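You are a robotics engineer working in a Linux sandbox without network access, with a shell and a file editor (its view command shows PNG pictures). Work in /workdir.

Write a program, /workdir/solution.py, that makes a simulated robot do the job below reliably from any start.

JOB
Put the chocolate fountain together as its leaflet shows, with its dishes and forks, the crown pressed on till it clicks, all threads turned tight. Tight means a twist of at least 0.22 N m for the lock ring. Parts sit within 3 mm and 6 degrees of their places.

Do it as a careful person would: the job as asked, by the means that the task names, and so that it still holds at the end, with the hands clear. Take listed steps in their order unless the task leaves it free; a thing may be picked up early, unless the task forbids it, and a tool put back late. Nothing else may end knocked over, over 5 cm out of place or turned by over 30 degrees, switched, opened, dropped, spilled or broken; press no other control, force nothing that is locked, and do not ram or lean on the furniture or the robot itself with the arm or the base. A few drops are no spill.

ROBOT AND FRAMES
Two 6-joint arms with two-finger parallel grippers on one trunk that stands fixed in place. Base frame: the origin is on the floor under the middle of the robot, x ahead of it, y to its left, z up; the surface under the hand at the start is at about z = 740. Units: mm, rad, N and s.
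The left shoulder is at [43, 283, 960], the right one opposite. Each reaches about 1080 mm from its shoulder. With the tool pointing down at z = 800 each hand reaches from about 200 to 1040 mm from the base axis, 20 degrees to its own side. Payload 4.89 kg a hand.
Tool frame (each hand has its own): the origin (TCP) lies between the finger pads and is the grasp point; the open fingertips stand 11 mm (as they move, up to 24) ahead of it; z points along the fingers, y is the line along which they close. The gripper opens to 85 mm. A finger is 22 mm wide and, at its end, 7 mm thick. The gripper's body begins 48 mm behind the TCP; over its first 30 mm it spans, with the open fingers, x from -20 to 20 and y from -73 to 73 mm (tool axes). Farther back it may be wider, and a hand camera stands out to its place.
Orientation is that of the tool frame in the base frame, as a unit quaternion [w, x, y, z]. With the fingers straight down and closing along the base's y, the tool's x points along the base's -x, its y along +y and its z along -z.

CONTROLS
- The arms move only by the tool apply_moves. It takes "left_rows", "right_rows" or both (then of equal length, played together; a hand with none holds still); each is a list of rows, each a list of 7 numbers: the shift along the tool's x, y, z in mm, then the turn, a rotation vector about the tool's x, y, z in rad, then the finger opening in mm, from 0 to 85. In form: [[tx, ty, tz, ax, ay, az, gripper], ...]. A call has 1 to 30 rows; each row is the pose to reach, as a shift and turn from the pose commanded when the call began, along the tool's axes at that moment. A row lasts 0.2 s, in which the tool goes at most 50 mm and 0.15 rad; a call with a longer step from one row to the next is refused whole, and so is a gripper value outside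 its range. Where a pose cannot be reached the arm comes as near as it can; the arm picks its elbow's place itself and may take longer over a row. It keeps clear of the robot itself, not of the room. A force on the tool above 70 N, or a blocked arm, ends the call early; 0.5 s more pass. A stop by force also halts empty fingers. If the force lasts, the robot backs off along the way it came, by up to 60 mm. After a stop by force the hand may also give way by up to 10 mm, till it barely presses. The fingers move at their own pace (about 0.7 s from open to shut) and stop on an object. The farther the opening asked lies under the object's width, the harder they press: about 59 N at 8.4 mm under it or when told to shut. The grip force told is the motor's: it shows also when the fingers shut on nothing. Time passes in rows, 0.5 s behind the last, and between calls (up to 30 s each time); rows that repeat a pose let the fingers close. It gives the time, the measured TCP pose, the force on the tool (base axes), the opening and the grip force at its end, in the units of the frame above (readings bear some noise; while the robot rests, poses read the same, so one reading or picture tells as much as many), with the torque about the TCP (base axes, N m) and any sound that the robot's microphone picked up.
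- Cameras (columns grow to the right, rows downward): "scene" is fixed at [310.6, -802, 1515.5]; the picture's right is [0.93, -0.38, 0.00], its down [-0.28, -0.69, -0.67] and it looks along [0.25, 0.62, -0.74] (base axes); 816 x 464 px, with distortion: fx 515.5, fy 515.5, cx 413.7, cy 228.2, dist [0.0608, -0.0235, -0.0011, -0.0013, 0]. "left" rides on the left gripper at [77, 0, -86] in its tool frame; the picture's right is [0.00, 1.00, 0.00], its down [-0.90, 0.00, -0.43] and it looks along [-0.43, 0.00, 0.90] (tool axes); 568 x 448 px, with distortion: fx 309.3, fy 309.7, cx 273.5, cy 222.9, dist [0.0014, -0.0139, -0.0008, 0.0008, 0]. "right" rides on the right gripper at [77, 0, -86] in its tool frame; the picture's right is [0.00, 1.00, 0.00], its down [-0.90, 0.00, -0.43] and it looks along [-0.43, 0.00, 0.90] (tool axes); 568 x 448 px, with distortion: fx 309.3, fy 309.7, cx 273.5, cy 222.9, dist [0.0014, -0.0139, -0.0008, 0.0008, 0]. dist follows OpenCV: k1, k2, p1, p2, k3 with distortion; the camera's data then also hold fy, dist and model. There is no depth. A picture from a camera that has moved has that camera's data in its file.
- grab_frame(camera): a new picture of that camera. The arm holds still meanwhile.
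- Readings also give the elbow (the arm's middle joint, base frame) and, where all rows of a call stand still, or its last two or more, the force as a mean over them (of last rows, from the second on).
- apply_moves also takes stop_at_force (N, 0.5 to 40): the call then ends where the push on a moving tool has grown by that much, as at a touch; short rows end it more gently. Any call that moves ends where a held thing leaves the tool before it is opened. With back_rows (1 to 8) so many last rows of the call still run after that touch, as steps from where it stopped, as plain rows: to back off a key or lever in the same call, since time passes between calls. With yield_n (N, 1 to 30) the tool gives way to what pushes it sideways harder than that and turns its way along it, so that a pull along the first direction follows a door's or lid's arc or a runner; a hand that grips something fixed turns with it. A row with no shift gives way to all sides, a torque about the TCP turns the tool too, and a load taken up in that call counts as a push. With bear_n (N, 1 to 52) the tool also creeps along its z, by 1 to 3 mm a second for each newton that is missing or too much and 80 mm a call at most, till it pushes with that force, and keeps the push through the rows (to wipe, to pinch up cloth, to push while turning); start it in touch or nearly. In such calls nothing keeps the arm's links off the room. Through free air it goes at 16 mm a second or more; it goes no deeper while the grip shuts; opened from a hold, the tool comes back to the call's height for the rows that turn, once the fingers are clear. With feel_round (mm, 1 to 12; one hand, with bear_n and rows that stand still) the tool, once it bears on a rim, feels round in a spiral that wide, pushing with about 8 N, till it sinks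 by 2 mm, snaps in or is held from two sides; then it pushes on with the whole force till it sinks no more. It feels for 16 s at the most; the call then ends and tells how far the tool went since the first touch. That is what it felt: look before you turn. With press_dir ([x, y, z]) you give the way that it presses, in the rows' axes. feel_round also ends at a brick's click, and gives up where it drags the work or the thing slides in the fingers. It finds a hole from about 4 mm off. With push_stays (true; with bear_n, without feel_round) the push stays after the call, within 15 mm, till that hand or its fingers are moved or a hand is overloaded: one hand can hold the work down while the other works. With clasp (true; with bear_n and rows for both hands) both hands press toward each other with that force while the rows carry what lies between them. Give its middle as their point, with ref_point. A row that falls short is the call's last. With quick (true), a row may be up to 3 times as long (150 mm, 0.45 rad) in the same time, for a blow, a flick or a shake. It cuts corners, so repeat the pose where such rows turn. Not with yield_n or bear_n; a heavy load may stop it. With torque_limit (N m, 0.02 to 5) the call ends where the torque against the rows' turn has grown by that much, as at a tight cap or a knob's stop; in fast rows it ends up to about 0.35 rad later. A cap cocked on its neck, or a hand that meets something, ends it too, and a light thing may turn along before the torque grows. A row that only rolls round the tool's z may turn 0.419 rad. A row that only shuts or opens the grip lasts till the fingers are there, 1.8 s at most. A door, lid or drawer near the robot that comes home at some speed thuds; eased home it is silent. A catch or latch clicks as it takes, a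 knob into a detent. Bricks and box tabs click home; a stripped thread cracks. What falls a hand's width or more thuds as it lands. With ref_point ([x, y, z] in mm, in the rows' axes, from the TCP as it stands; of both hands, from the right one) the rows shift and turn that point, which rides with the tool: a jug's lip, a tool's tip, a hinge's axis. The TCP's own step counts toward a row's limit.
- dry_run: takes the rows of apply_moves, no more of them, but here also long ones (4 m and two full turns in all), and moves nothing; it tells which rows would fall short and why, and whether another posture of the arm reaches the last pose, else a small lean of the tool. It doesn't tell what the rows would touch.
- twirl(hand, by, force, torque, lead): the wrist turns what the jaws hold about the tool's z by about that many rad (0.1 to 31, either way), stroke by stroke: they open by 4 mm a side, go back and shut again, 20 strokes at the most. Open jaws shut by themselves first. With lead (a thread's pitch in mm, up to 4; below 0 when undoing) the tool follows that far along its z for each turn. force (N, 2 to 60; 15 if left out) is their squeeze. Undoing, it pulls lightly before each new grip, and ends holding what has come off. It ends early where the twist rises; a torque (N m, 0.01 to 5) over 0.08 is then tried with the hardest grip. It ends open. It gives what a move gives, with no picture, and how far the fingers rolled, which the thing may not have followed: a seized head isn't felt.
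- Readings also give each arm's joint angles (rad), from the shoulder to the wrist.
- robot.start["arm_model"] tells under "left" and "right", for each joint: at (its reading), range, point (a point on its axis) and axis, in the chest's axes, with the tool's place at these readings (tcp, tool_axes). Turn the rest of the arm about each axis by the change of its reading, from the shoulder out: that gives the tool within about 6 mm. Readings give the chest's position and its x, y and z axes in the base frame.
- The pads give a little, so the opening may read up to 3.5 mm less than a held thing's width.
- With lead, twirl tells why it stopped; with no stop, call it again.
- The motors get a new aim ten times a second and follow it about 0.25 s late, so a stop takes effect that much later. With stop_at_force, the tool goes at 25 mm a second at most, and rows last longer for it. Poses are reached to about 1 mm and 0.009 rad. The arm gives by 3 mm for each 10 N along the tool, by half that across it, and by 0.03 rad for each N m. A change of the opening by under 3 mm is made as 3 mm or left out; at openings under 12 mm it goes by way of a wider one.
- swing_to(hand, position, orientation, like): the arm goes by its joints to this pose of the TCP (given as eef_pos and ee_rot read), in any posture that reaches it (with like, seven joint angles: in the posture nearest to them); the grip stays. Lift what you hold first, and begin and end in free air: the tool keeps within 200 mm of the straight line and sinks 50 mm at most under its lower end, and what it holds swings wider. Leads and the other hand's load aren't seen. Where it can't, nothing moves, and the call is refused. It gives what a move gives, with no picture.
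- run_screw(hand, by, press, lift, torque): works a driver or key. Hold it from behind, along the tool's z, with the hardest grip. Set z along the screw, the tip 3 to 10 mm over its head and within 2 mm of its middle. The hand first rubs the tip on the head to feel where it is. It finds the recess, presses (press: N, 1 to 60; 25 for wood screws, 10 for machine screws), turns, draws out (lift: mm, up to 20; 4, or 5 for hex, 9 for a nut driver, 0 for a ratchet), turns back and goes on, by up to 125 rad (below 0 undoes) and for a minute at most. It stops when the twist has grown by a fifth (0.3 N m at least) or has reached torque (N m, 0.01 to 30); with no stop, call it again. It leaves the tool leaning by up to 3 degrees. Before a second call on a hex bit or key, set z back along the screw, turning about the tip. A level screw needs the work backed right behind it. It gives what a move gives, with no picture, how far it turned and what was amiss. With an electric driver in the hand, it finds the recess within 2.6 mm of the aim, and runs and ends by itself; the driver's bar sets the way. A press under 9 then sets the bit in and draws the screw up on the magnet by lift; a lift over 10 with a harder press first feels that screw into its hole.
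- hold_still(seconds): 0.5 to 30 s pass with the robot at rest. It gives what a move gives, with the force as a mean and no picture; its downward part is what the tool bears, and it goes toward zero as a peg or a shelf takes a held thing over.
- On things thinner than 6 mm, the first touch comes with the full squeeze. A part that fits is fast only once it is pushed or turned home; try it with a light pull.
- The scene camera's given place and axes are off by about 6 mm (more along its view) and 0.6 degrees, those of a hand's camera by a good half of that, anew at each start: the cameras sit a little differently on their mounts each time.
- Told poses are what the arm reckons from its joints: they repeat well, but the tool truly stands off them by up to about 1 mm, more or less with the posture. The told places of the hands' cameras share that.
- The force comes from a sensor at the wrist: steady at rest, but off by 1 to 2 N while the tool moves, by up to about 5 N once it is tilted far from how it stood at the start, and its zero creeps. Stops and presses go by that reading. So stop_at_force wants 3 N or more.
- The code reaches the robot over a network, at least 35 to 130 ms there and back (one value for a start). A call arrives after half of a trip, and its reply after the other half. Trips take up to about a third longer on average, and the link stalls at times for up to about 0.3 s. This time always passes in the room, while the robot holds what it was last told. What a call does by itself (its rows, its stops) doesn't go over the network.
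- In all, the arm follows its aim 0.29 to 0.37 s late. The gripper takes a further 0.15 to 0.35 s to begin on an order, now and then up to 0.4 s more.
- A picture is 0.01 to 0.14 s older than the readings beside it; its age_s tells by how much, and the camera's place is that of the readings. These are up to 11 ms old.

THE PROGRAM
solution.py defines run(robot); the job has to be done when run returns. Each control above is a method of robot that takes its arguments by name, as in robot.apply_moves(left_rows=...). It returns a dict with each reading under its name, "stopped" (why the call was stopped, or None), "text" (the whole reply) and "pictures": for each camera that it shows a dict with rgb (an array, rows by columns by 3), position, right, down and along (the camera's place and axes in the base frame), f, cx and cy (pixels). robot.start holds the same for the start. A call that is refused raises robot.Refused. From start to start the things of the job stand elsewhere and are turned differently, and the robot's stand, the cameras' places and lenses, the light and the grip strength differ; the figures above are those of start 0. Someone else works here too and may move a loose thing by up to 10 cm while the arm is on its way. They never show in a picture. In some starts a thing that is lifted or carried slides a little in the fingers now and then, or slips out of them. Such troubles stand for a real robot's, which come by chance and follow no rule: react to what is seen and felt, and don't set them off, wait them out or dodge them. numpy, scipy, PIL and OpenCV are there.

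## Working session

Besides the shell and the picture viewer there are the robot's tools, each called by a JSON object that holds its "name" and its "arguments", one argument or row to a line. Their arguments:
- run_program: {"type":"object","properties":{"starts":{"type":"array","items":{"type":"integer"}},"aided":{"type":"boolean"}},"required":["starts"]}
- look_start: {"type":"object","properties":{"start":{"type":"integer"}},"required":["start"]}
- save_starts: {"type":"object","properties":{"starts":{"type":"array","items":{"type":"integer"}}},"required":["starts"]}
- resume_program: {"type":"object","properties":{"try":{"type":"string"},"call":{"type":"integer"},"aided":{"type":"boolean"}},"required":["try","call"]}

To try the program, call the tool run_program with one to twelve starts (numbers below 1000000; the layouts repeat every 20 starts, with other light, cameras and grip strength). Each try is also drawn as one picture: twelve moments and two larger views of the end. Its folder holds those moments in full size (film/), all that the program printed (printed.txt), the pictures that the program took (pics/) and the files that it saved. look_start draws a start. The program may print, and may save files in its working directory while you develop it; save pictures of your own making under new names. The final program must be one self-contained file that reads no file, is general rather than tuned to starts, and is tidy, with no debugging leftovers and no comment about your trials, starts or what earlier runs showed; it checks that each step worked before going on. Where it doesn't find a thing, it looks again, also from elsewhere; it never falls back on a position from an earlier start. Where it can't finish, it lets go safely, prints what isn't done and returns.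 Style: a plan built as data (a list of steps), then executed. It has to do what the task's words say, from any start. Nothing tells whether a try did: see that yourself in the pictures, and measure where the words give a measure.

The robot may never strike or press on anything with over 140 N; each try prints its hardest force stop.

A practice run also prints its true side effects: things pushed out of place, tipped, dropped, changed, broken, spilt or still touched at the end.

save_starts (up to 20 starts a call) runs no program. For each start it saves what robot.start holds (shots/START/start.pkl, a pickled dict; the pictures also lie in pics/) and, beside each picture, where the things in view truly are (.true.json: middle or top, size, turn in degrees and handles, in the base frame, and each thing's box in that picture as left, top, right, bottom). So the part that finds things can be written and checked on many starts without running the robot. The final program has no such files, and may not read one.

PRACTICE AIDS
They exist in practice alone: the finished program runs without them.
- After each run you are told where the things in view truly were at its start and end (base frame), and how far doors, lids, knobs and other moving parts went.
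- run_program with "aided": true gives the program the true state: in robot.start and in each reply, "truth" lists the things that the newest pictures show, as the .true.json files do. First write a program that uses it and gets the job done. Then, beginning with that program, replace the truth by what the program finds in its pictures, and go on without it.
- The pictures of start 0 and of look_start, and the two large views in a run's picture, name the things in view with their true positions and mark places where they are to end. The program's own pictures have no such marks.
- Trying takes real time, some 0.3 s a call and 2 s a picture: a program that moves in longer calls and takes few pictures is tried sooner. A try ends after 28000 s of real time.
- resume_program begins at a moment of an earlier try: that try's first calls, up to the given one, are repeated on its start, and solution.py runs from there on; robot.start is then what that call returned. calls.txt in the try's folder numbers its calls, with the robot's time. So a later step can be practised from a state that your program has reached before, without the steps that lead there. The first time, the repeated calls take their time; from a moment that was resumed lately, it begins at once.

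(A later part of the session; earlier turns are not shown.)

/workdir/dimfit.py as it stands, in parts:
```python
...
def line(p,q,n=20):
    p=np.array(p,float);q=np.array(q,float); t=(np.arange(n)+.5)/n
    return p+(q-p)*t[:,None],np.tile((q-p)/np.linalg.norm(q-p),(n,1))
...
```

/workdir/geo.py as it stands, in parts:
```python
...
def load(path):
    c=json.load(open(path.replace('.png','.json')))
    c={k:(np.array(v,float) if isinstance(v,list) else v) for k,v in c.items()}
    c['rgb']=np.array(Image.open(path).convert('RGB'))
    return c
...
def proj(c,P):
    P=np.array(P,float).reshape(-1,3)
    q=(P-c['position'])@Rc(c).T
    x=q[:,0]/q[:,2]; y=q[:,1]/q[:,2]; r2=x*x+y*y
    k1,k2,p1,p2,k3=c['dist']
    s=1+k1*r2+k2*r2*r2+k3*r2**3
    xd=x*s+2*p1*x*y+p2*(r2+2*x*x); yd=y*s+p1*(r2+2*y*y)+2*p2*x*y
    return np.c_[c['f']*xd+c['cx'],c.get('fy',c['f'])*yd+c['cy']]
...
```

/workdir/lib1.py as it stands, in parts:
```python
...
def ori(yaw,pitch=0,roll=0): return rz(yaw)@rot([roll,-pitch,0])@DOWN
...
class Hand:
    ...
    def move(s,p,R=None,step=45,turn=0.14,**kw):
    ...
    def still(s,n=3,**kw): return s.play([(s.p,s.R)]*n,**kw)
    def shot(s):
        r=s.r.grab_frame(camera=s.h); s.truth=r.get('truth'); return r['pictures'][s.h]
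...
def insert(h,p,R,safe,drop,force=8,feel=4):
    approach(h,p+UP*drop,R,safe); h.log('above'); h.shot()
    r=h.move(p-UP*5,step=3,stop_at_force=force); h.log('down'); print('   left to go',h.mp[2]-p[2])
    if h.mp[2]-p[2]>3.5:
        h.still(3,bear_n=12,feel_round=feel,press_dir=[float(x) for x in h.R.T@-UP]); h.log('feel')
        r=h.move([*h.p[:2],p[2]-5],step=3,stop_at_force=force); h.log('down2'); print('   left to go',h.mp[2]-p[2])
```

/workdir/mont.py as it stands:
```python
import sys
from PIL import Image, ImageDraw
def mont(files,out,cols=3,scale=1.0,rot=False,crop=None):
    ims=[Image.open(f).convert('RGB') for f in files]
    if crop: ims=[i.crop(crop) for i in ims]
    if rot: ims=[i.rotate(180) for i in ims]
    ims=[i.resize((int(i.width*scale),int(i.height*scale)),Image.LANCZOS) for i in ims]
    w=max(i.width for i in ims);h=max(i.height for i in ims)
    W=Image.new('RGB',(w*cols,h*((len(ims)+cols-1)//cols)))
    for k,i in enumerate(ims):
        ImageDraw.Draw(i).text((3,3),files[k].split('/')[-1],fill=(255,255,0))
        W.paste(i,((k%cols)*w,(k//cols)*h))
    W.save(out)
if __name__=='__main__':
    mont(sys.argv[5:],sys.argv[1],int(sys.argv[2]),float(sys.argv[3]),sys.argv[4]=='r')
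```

{"name": "run_program", "arguments": {
  "starts": [0],
  "aided": true
}}

```text
start 0: the program ran to its end; ended at 605 s after 424 calls; force stops 0; side effects: none; picture: runs/008_start0/film.png
truly, at the start (base frame, mm): fountain base middle [692.0, -38.0, 794.0], turned -91.0 degrees; dip dish middle [480.0, -485.0, 757.0], turned 146.0 degrees; dip dish middle [726.0, -498.0, 757.0], turned -70.0 degrees; steel basin middle [527.0, 193.0, 756.0], turned 168.0 degrees; plastic auger middle [839.0, -20.0, 797.0], turned -87.0 degrees; steel tower middle [925.0, 140.0, 806.0], turned -6.0 degrees; large tier middle [771.0, 222.0, 757.0], turned -125.0 degrees; medium tier middle [817.0, -230.0, 756.0], turned -99.0 degrees; small tier middle [794.0, -342.0, 755.0], turned -80.0 degrees; dipping fork middle [543.0, -260.0, 746.0], turned 162.0 degrees; dipping fork middle [618.0, -311.0, 746.0], turned -165.0 degrees; dipping fork middle [679.0, -242.0, 746.0], turned 180.0 degrees; dipping fork middle [721.0, -263.0, 746.0], turned -176.0 degrees; lock ring middle [414.0, -137.0, 747.0], turned -124.0 degrees; fountain crown middle [841.0, -463.0, 752.0], turned 30.0 degrees; short red candle middle [646.0, 366.0, 771.0], turned -90.0 degrees
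truly, at the end (base frame, mm): fountain base middle [692.0, -38.0, 794.0], turned -91.0 degrees; dip dish middle [481.0, -485.0, 757.0], turned -2.0 degrees; dip dish middle [726.0, -498.0, 757.0], turned -70.0 degrees; steel basin middle [527.0, 193.0, 756.0], turned 168.0 degrees; plastic auger middle [840.0, -19.0, 797.0], turned -88.0 degrees; steel tower middle [924.0, 140.0, 806.0], turned -6.0 degrees; large tier middle [772.0, 222.0, 757.0], turned 66.0 degrees; medium tier middle [818.0, -230.0, 756.0], turned 81.0 degrees; small tier middle [795.0, -341.0, 755.0], turned 108.0 degrees; dipping fork middle [543.0, -260.0, 746.0], turned 162.0 degrees; dipping fork middle [618.0, -311.0, 746.0], turned -165.0 degrees; dipping fork middle [679.0, -242.0, 746.0], turned 180.0 degrees; dipping fork middle [721.0, -263.0, 746.0], turned -176.0 degrees; lock ring middle [414.0, -136.0, 747.0], turned -123.0 degrees; fountain crown middle [841.0, -463.0, 752.0], turned -133.0 degrees; candle cup middle [578.0, 397.0, 753.0], turned 0.0 degrees
 40.5 1112.8]
   truth steel tower [925.0, 140.0, 806.0] -6.0 0 [740.0, 872.0]
SHOT left steel tower table
SHOT left steel tower held
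SHOT left steel tower up
[{'name': 'fountain base', 'centre': [692.0, -38.0, 794.0], 'size': [236.0, 204.0, 108.0], 'yaw': -91.0, 'tilt': 0, 'foot_top_z': [740.0, 848.0]}, {'name': 'dip dish', 'centre': [481.0, -485.0, 757.0], 'size': [56.0, 56.0, 35.0], 'yaw': -2.0, 'tilt': 0, 'foot_top_z': [740.0, 775.0]}, {'name': 'dip dish', 'centre': [726.0, -498.0, 757.0], 'size': [56.0, 56.0, 35.0], 'yaw': -70.0, 'tilt': 0, 'foot_top_z': [740.0, 775.0]}, {'name': 'steel basin', 'centre': [527.0, 193.0, 756.0], 'size': [153.0, 153.0, 32.0], 'yaw': 168.0, 'tilt': 0, 'foot_top_z': [740.0, 772.0]}, {'name': 'plastic auger', 'centre': [840.0, -19.0, 797.0], 'size': [22.0, 22.0, 114.0], 'yaw': -88.0, 'tilt': 0, 'foot_top_z': [740.0, 854.0]}, {'name': 'steel tower', 'centre': [501.0, 37.0, 1067.0], 'size': [46.0, 46.0, 132.0], 'yaw': 84.0, 'tilt': 1, 'foot_top_z': [1001.0, 1133.0]}, {'name': 'large tier', 'centre': [772.0, 222.0, 757.0], 'size': [114.0, 114.0, 34.0], 'yaw': 66.0, 'tilt': 0, 'foot_top_z': [740.0, 774.0]}, {'name': 'medium tier', 'centre': [818.0, -230.0, 756.0], 'size': [94.0, 94.0, 32.0], 'yaw': 81.0, 'tilt': 0, 'foot_top_z': [740.0, 772.0]}, {'name': 'small tier', 'centre': [795.0, -341.0, 755.0], 'size': [74.0, 74.0, 30.0], 'yaw': 108.0, 'tilt': 0, 'foot_top_z': [740.0, 770.0]}, {'name': 'dipping fork', 'centre': [543.0, -260.0, 746.0], 'size': [13.0, 13.0, 132.0], 'yaw': 162.0, 'tilt': 90, 'foot_top_z': [740.0, 753.0]}, {'name': 'dipping fork', 'centre': [618.0, -311.0, 746.0], 'size': [13.0, 13.0, 132.0], 'yaw': -165.0, 'tilt': 90, 'foot_top_z': [740.0, 753.0]}, {'name': 'dipping fork', 'centre': [679.0, -242.0, 746.0], 'size': [13.0, 13.0, 132.0], 'yaw': 180.0, 'tilt': 90, 'foot_top_z': [740.0, 753.0]}, {'name': 'dipping fork', 'centre': [721.0, -263.0, 746.0], 'size':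 [13.0, 13.0, 132.0], 'yaw': -176.0, 'tilt': 90, 'foot_top_z': [740.0, 753.0]}, {'name': 'lock ring', 'centre': [414.0, -136.0, 747.0], 'size': [52.0, 52.0, 14.0], 'yaw': -123.0, 'tilt': 0, 'foot_top_z': [740.0, 754.0]}, {'name': 'fountain crown', 'centre': [841.0, -463.0, 752.0], 'size': [48.0, 48.0, 25.0], 'yaw': -133.0, 'tilt': 0, 'foot_top_z': [740.0, 765.0]}]
SHOT right steel tower side
[{'name': 'steel tower', 'centre': [501.0, 37.0, 1067.0], 'size': [46.0, 46.0, 132.0], 'yaw': 84.0, 'tilt': 1, 'foot_top_z': [1000.0, 1133.0]}] [ 500.8   38.5 1132.8]
```

```bash
cd /workdir; cat > tmp/t5.py <<'EOF'
import sys,glob,re; sys.path.insert(0,'/workdir')
from dimfit import *
R='runs/008_start0/'
files=[f for f in sorted(glob.glob(R+'pics/*.png')) if '/000_' not in f]
tags=[]
for l in open(R+'printed.txt'):
    if l.startswith('SHOT'):
        if l.strip().endswith('side'): tags.append('dup')
        tags.append(l[5:].strip())
    elif l.startswith('   truth'): tags.append('truth')
print(len(files),len(tags))
idx={}
for f,t in zip(files,tags): idx.setdefault(t,[]).append(f)
json.dump(idx,open('tmp/idx8.json','w'))
import mont
mont.mont([v[0] for k,v in idx.items() if k.endswith('side')],'tmp/m.png',4,1.5,True,crop=(120,60,430,380))
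EOF
python3 tmp/t5.py
```

```text
76 76
```

View /workdir/tmp/m.png

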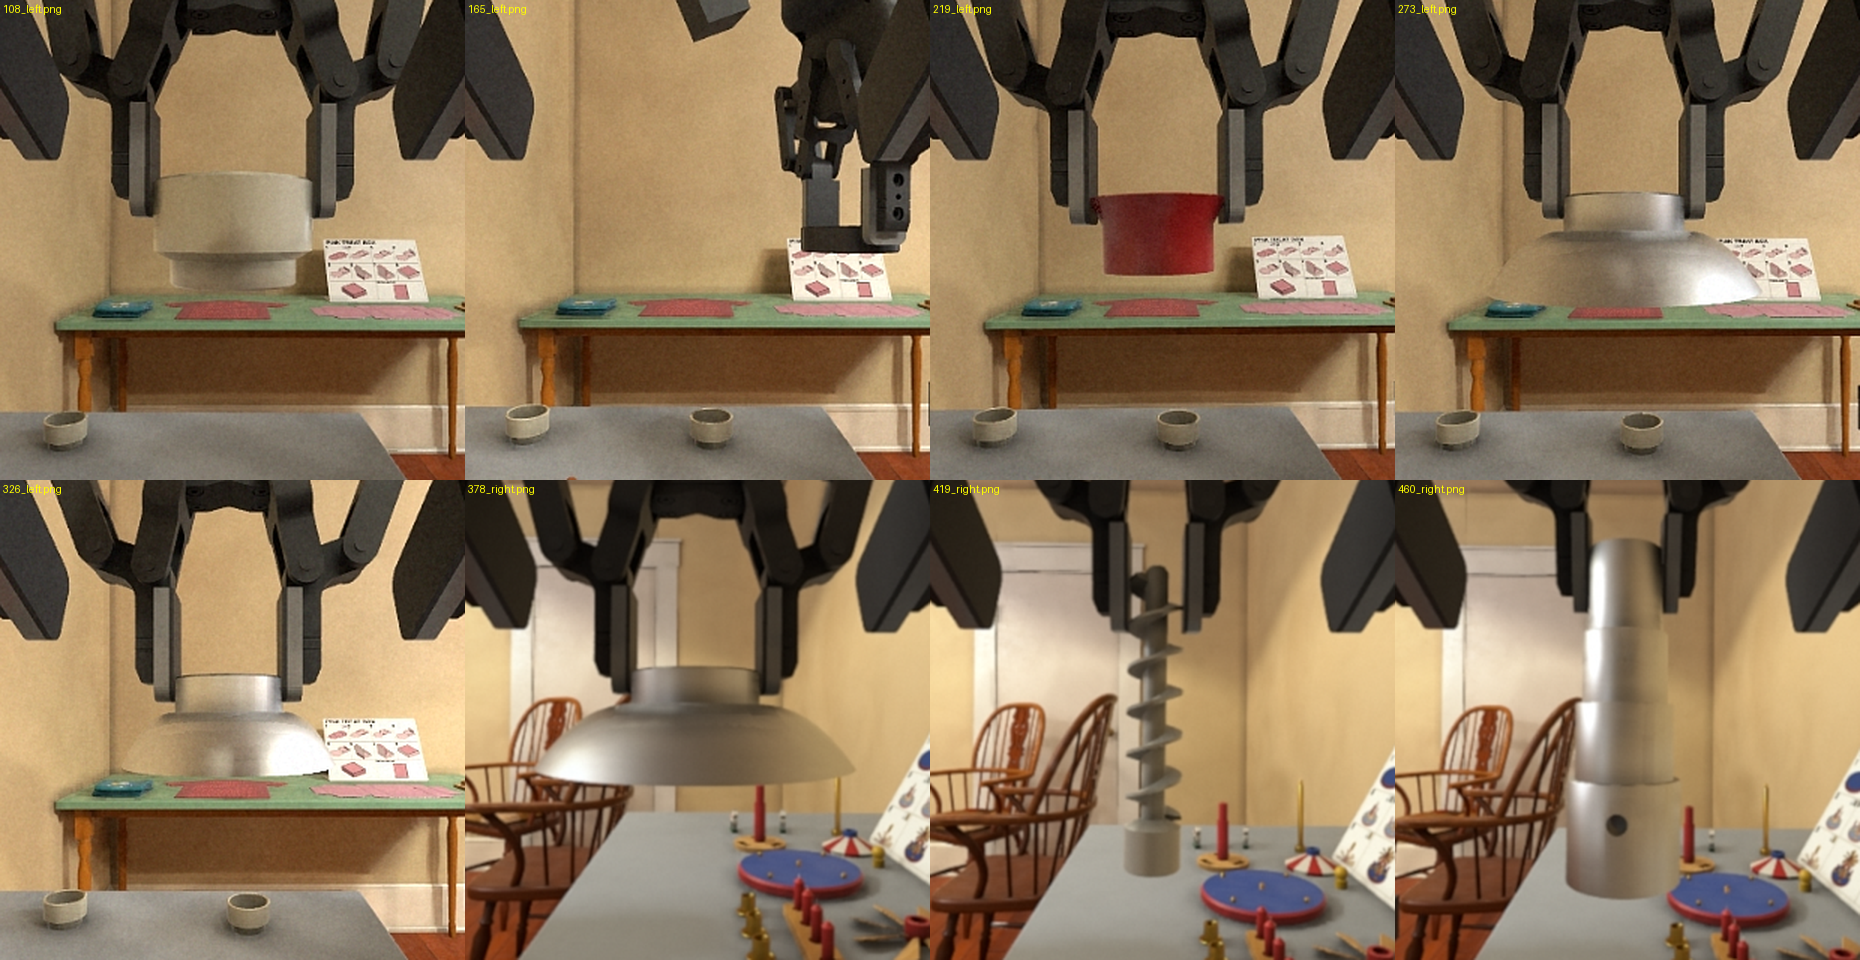

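```bash
cd /workdir; cat > tmp/t6.py <<'EOF'
import sys,glob,re; sys.path.insert(0,'/workdir')
from dimfit import *
idx=json.load(open('tmp/idx8.json'))
W=Image.new('RGB',(1900,1250))
def rect(key,y,rw,zh,k):
    c=load(idx[key][0])
    r,z=np.meshgrid(np.arange(-rw,rw,1/k),np.arange(zh,-6,-1/k))
    uv=proj(c,np.c_[500+r.ravel(),np.full(r.size,y),1000+z.ravel()]).reshape(*r.shape,2).astype(np.float32)
    im=cv2.remap(c['rgb'],uv[...,0],uv[...,1],cv2.INTER_CUBIC); g=im.copy()
    for a in range(-60,61,10):
        cv2.line(g,(int((a+rw)*k),0),(int((a+rw)*k),2000),(0,255,0)); cv2.putText(im,str(a),(int((a+rw)*k)+2,12),0,.4,(0,0,255))
    for a in range(0,140,10):
        cv2.line(g,(0,int((zh-a)*k)),(2000,int((zh-a)*k)),(0,255,0)); cv2.putText(im,str(a),(2,int((zh-a)*k)-2),0,.4,(0,0,255))
    return Image.fromarray(cv2.addWeighted(im,.7,g,.3,0))
W.paste(rect('left dip dish side',-40,34,40,8),(0,0)); W.paste(rect('left fountain crown side',-40,30,32,8),(560,0))
W.paste(rect('left medium tier side',-40,52,38,7),(0,370)); W.paste(rect('left small tier side',-40,42,36,7),(0,680)); W.paste(rect('right large tier side',40,62,38,6.5),(0,980))
W.paste(rect('right plastic auger side',40,20,120,9),(1050,0)); W.paste(rect('right steel tower side',40,28,136,8.5),(1420,0))
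W.save('tmp/m.png')
EOF
python3 tmp/t6.py
```

```text
(no output)
```

View /workdir/tmp/m.png

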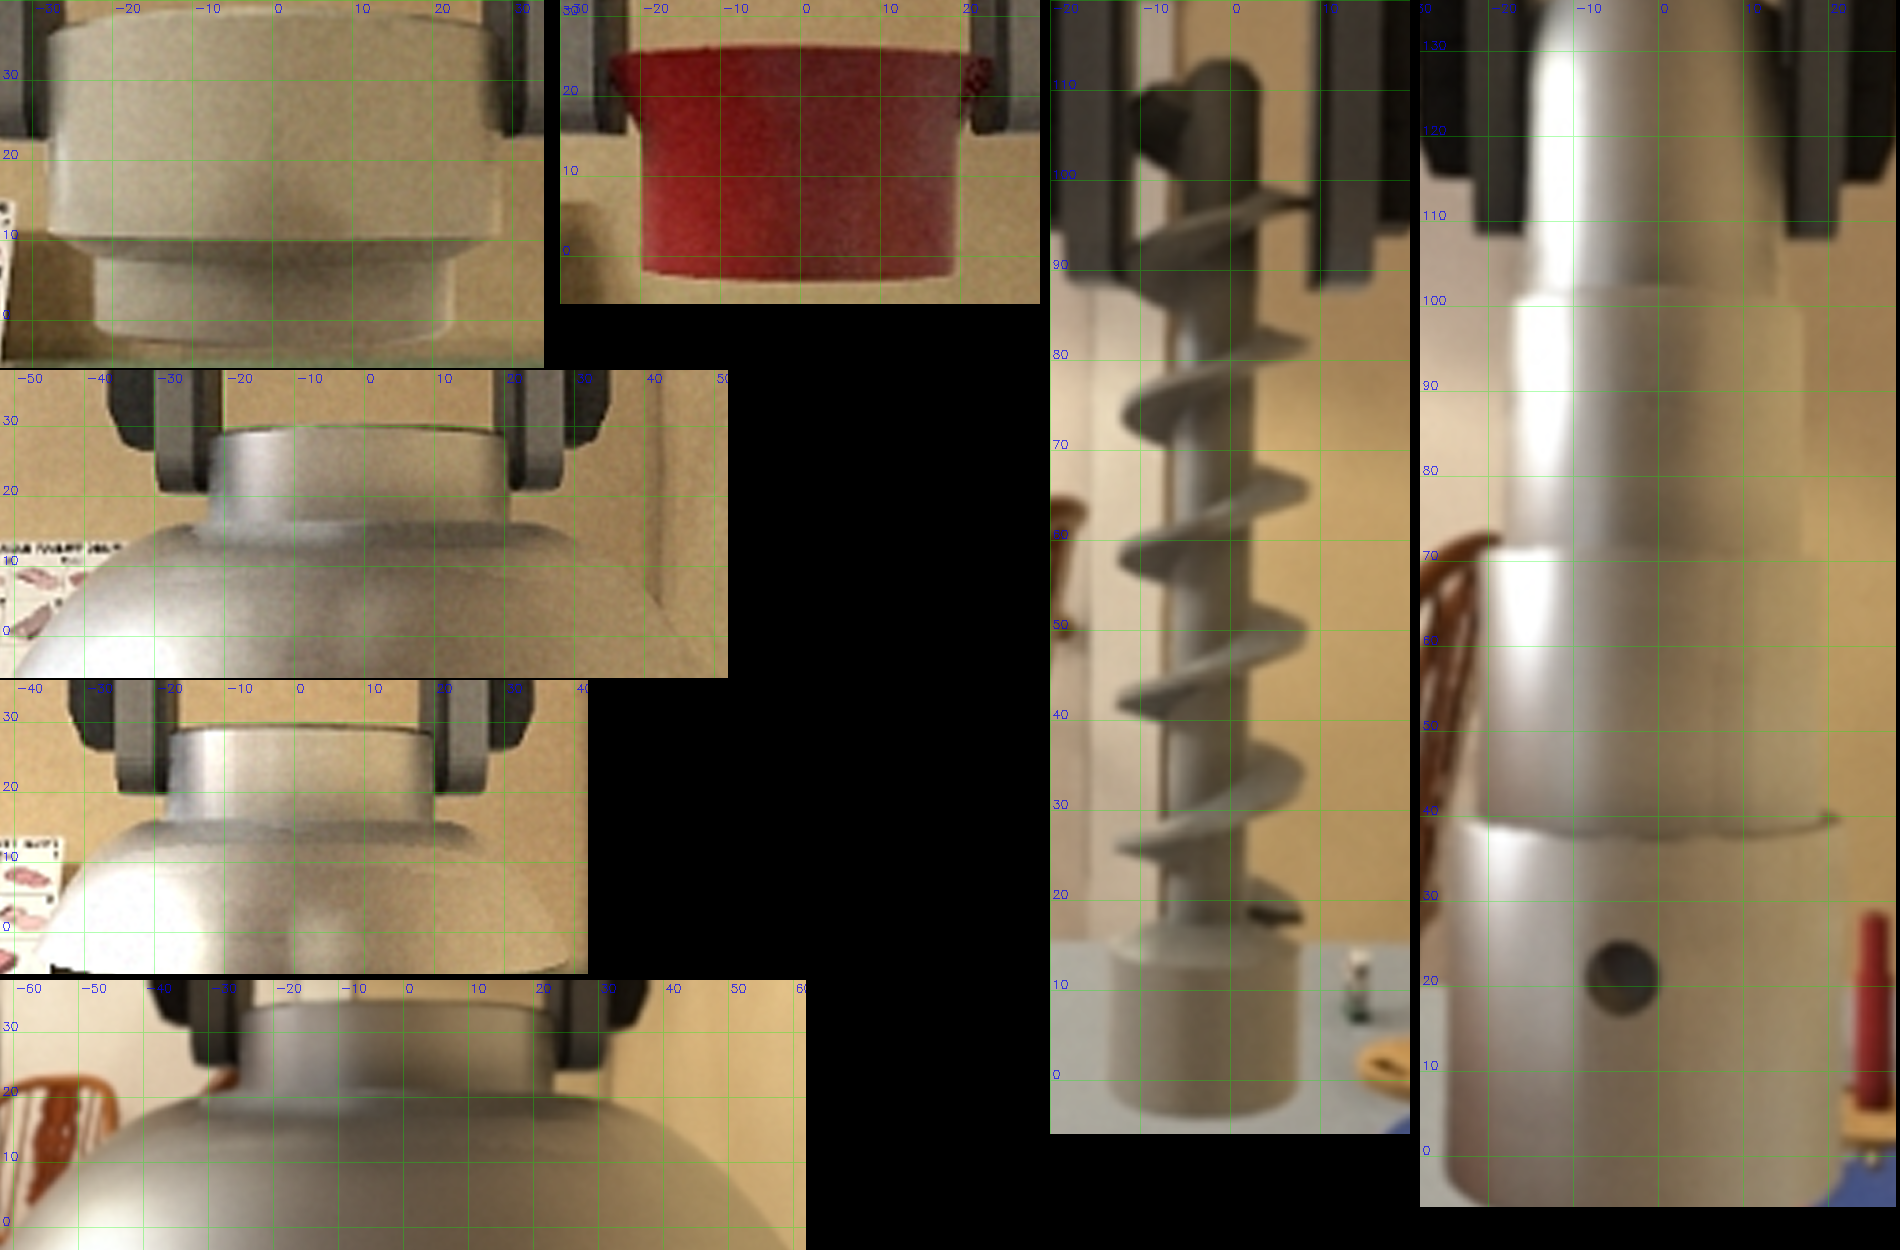

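```bash
cd /workdir; python3 -c "
import pickle,numpy as np
np.set_printoptions(precision=4,suppress=True,linewidth=200)
for s in range(0,20,2):
    d=pickle.load(open(f'shots/{s}/start.pkl','rb'))
    for h in ('left','right'):
        R=np.array(d['arm_model'][h]['tool_axes']).T; c=d['pictures'][h]
        print(s,h,(R.T@(c['position']-np.array(d[h+'_eef_pos']))).round(1),R.T@c['along'],c['rgb'].shape,c['f'],c['fy'],c['cx'],c['cy'],c['dist'], d[h+'_ee_rot'], d['arm_model'][h]['point'][0])
"
cat lib1.py > solution.py; cat >> solution.py <<'EOF'
import json
def run(robot):
    L=Hand(robot,'left'); H=Hand(robot,'right')
    park={L:np.array([420,520,1100.]),H:np.array([420,-520,1100.])}
    L.move(park[L]); seen=[]
    def snap(h,tag):
        h.still(1); h.shot(); seen.append((tag,h.w,h.truth))
    for h,ys in ((H,(-430,-130)),(L,(290,20))):
        for x,y,pitch in ((450,ys[0],0),(700,ys[0],0.15),(700,ys[1],0.15),(450,ys[1],0)):
            h.move([x,y,1080],ori(0,pitch)); snap(h,'survey')
        B=np.array([t['centre'] for s in seen for t in s[2] if t['name']=='fountain base'][0])
        for dx,z,yaw,pitch in ((-150,950,0,0.5),(0,950,0,0),(0,950,1.9,0),(0,950,-1.9,0)):
            if yaw<0: h.move(h.p,ori(0))
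            h.move(B*[1,1,0]+[dx,0,z],ori(yaw,pitch)); snap(h,'cal')
        h.move(park[h],ori(0))
    json.dump(seen,open('seen.json','w'))
EOF
```

```text
0 left [ 76.5   0.9 -85.4] [-0.4298  0.      0.9029] (448, 568, 3) 309.3 309.7 273.5 222.9 [ 0.0014 -0.0139 -0.0008  0.0008  0.    ] [0.0, 0.0, 1.0, 0.0] [60.0, 420.0, 0.0]
0 right [ 76.8  -0.1 -85.3] [-0.43   -0.      0.9028] (448, 568, 3) 309.3 309.7 273.5 222.9 [ 0.0014 -0.0139 -0.0008  0.0008  0.    ] [0.0, 0.0, 1.0, 0.0] [60.0, -420.0, 0.0]
2 left [ 76.9  -0.9 -85.3] [-0.4285  0.0001  0.9035] (448, 568, 3) 309.3 309.7 273.5 222.9 [ 0.0014 -0.0139 -0.0008  0.0008  0.    ] [0.0, 0.001, 1.0, 0.0] [60.0, 420.0, 0.0]
2 right [ 76.4   0.  -85.4] [-0.4288  0.0002  0.9034] (448, 568, 3) 309.3 309.7 273.5 222.9 [ 0.0014 -0.0139 -0.0008  0.0008  0.    ] [0.0, 0.0, 1.0, 0.0] [60.0, -420.0, 0.0]
4 left [ 77.1  -0.1 -85.5] [-0.4299  0.0011  0.9029] (448, 568, 3) 309.3 309.7 273.5 222.9 [ 0.0014 -0.0139 -0.0008  0.0008  0.    ] [0.0, 0.0, 1.0, 0.0] [60.0, 420.0, 0.0]
4 right [ 77.   -0.1 -85.9] [-0.4299  0.0011  0.9029] (448, 568, 3) 309.3 309.7 273.5 222.9 [ 0.0014 -0.0139 -0.0008  0.0008  0.    ] [0.001, -0.002, 1.0, -0.002] [60.0, -420.0, 0.0]
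6 left [ 75.9  -0.2 -85.4] [-0.4304 -0.0004  0.9026] (448, 568, 3) 309.3 309.7 273.5 222.9 [ 0.0014 -0.0139 -0.0008  0.0008  0.    ] [0.0, 0.0, 1.0, 0.0] [60.0, 420.0, 0.0]
6 right [ 77.    0.1 -85.6] [-0.4305 -0.0002  0.9026] (448, 568, 3) 309.3 309.7 273.5 222.9 [ 0.0014 -0.0139 -0.0008  0.0008  0.    ] [0.0, 0.0, 1.0, 0.0] [60.0, -420.0, 0.0]
8 left [ 75.5  -1.  -82.5] [-0.4304  0.0003  0.9025] (448, 568, 3) 309.3 309.7 273.5 222.9 [ 0.0014 -0.0139 -0.0008  0.0008  0.    ] [0.0, 0.0, 1.0, 0.0] [60.0, 420.0, 0.0]
8 right [ 76.9  -0.  -85.5] [-0.4303  0.      0.9026] (448, 568, 3) 309.3 309.7 273.5 222.9 [ 0.0014 -0.0139 -0.0008  0.0008  0.    ] [0.0, -0.001, 1.0, 0.001] [60.0, -420.0, 0.0]
10 left [ 76.9  -0.6 -85.5] [-0.4301  0.0005  0.9029] (448, 568, 3) 309.3 309.7 273.5 222.9 [ 0.0014 -0.0139 -0.0008  0.0008  0.    ] [0.0, 0.0, 1.0, 0.0] [60.0, 420.0, 0.0]
10 right [ 76.6   0.3 -85.6] [-0.4299  0.0005  0.9029] (448, 568, 3) 309.3 309.7 273.5 222.9 [ 0.0014 -0.0139 -0.0008  0.0008  0.    ] [0.0, 0.0, 1.0, 0.0] [60.0, -420.0, 0.0]
12 left [ 76.2   0.7 -85.3] [-0.4316  0.0004  0.9021] (448, 568, 3) 309.3 309.7 273.5 222.9 [ 0.0014 -0.0139 -0.0008  0.0008  0.    ] [0.0, 0.0, 1.0, 0.0] [60.0, 420.0, 0.0]
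12 right [ 77.    0.  -85.3] [-0.4315  0.0004  0.9022] (448, 568, 3) 309.3 309.7 273.5 222.9 [ 0.0014 -0.0139 -0.0008  0.0008  0.    ] [-0.001, 0.0, 1.0, 0.0] [60.0, -420.0, 0.0]
14 left [ 76.3   0.4 -85.4] [-0.4296  0.0017  0.9031] (448, 568, 3) 309.3 309.7 273.5 222.9 [ 0.0014 -0.0139 -0.0008  0.0008  0.    ] [0.001, -0.001, 1.0, 0.0] [60.0, 420.0, 0.0]
14 right [ 77.    0.1 -85.5] [-0.4299  0.0018  0.9029] (448, 568, 3) 309.3 309.7 273.5 222.9 [ 0.0014 -0.0139 -0.0008  0.0008  0.    ] [0.0, 0.0, 1.0, 0.0] [60.0, -420.0, 0.0]
16 left [ 76.6  -0.1 -85.3] [-0.4293 -0.0003  0.9032] (448, 568, 3) 309.3 309.7 273.5 222.9 [ 0.0014 -0.0139 -0.0008  0.0008  0.    ] [0.001, -0.002, 1.0, -0.002] [60.0, 420.0, 0.0]
16 right [ 76.8   0.2 -85.6] [-0.4293 -0.0004  0.9031] (448, 568, 3) 309.3 309.7 273.5 222.9 [ 0.0014 -0.0139 -0.0008  0.0008  0.    ] [0.0, 0.001, 1.0, -0.001] [60.0, -420.0, 0.0]
18 left [ 75.9   0.3 -85.3] [-0.4305  0.0002  0.9026] (448, 568, 3) 309.3 309.7 273.5 222.9 [ 0.0014 -0.0139 -0.0008  0.0008  0.    ] [0.0, 0.0, 1.0, 0.0] [60.0, 420.0, 0.0]
18 right [ 76.9  -0.1 -85.2] [-0.4302  0.0002  0.9027] (448, 568, 3) 309.3 309.7 273.5 222.9 [ 0.0014 -0.0139 -0.0008  0.0008  0.    ] [0.0, 0.0, 1.0, 0.0] [60.0, -420.0, 0.0]
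```

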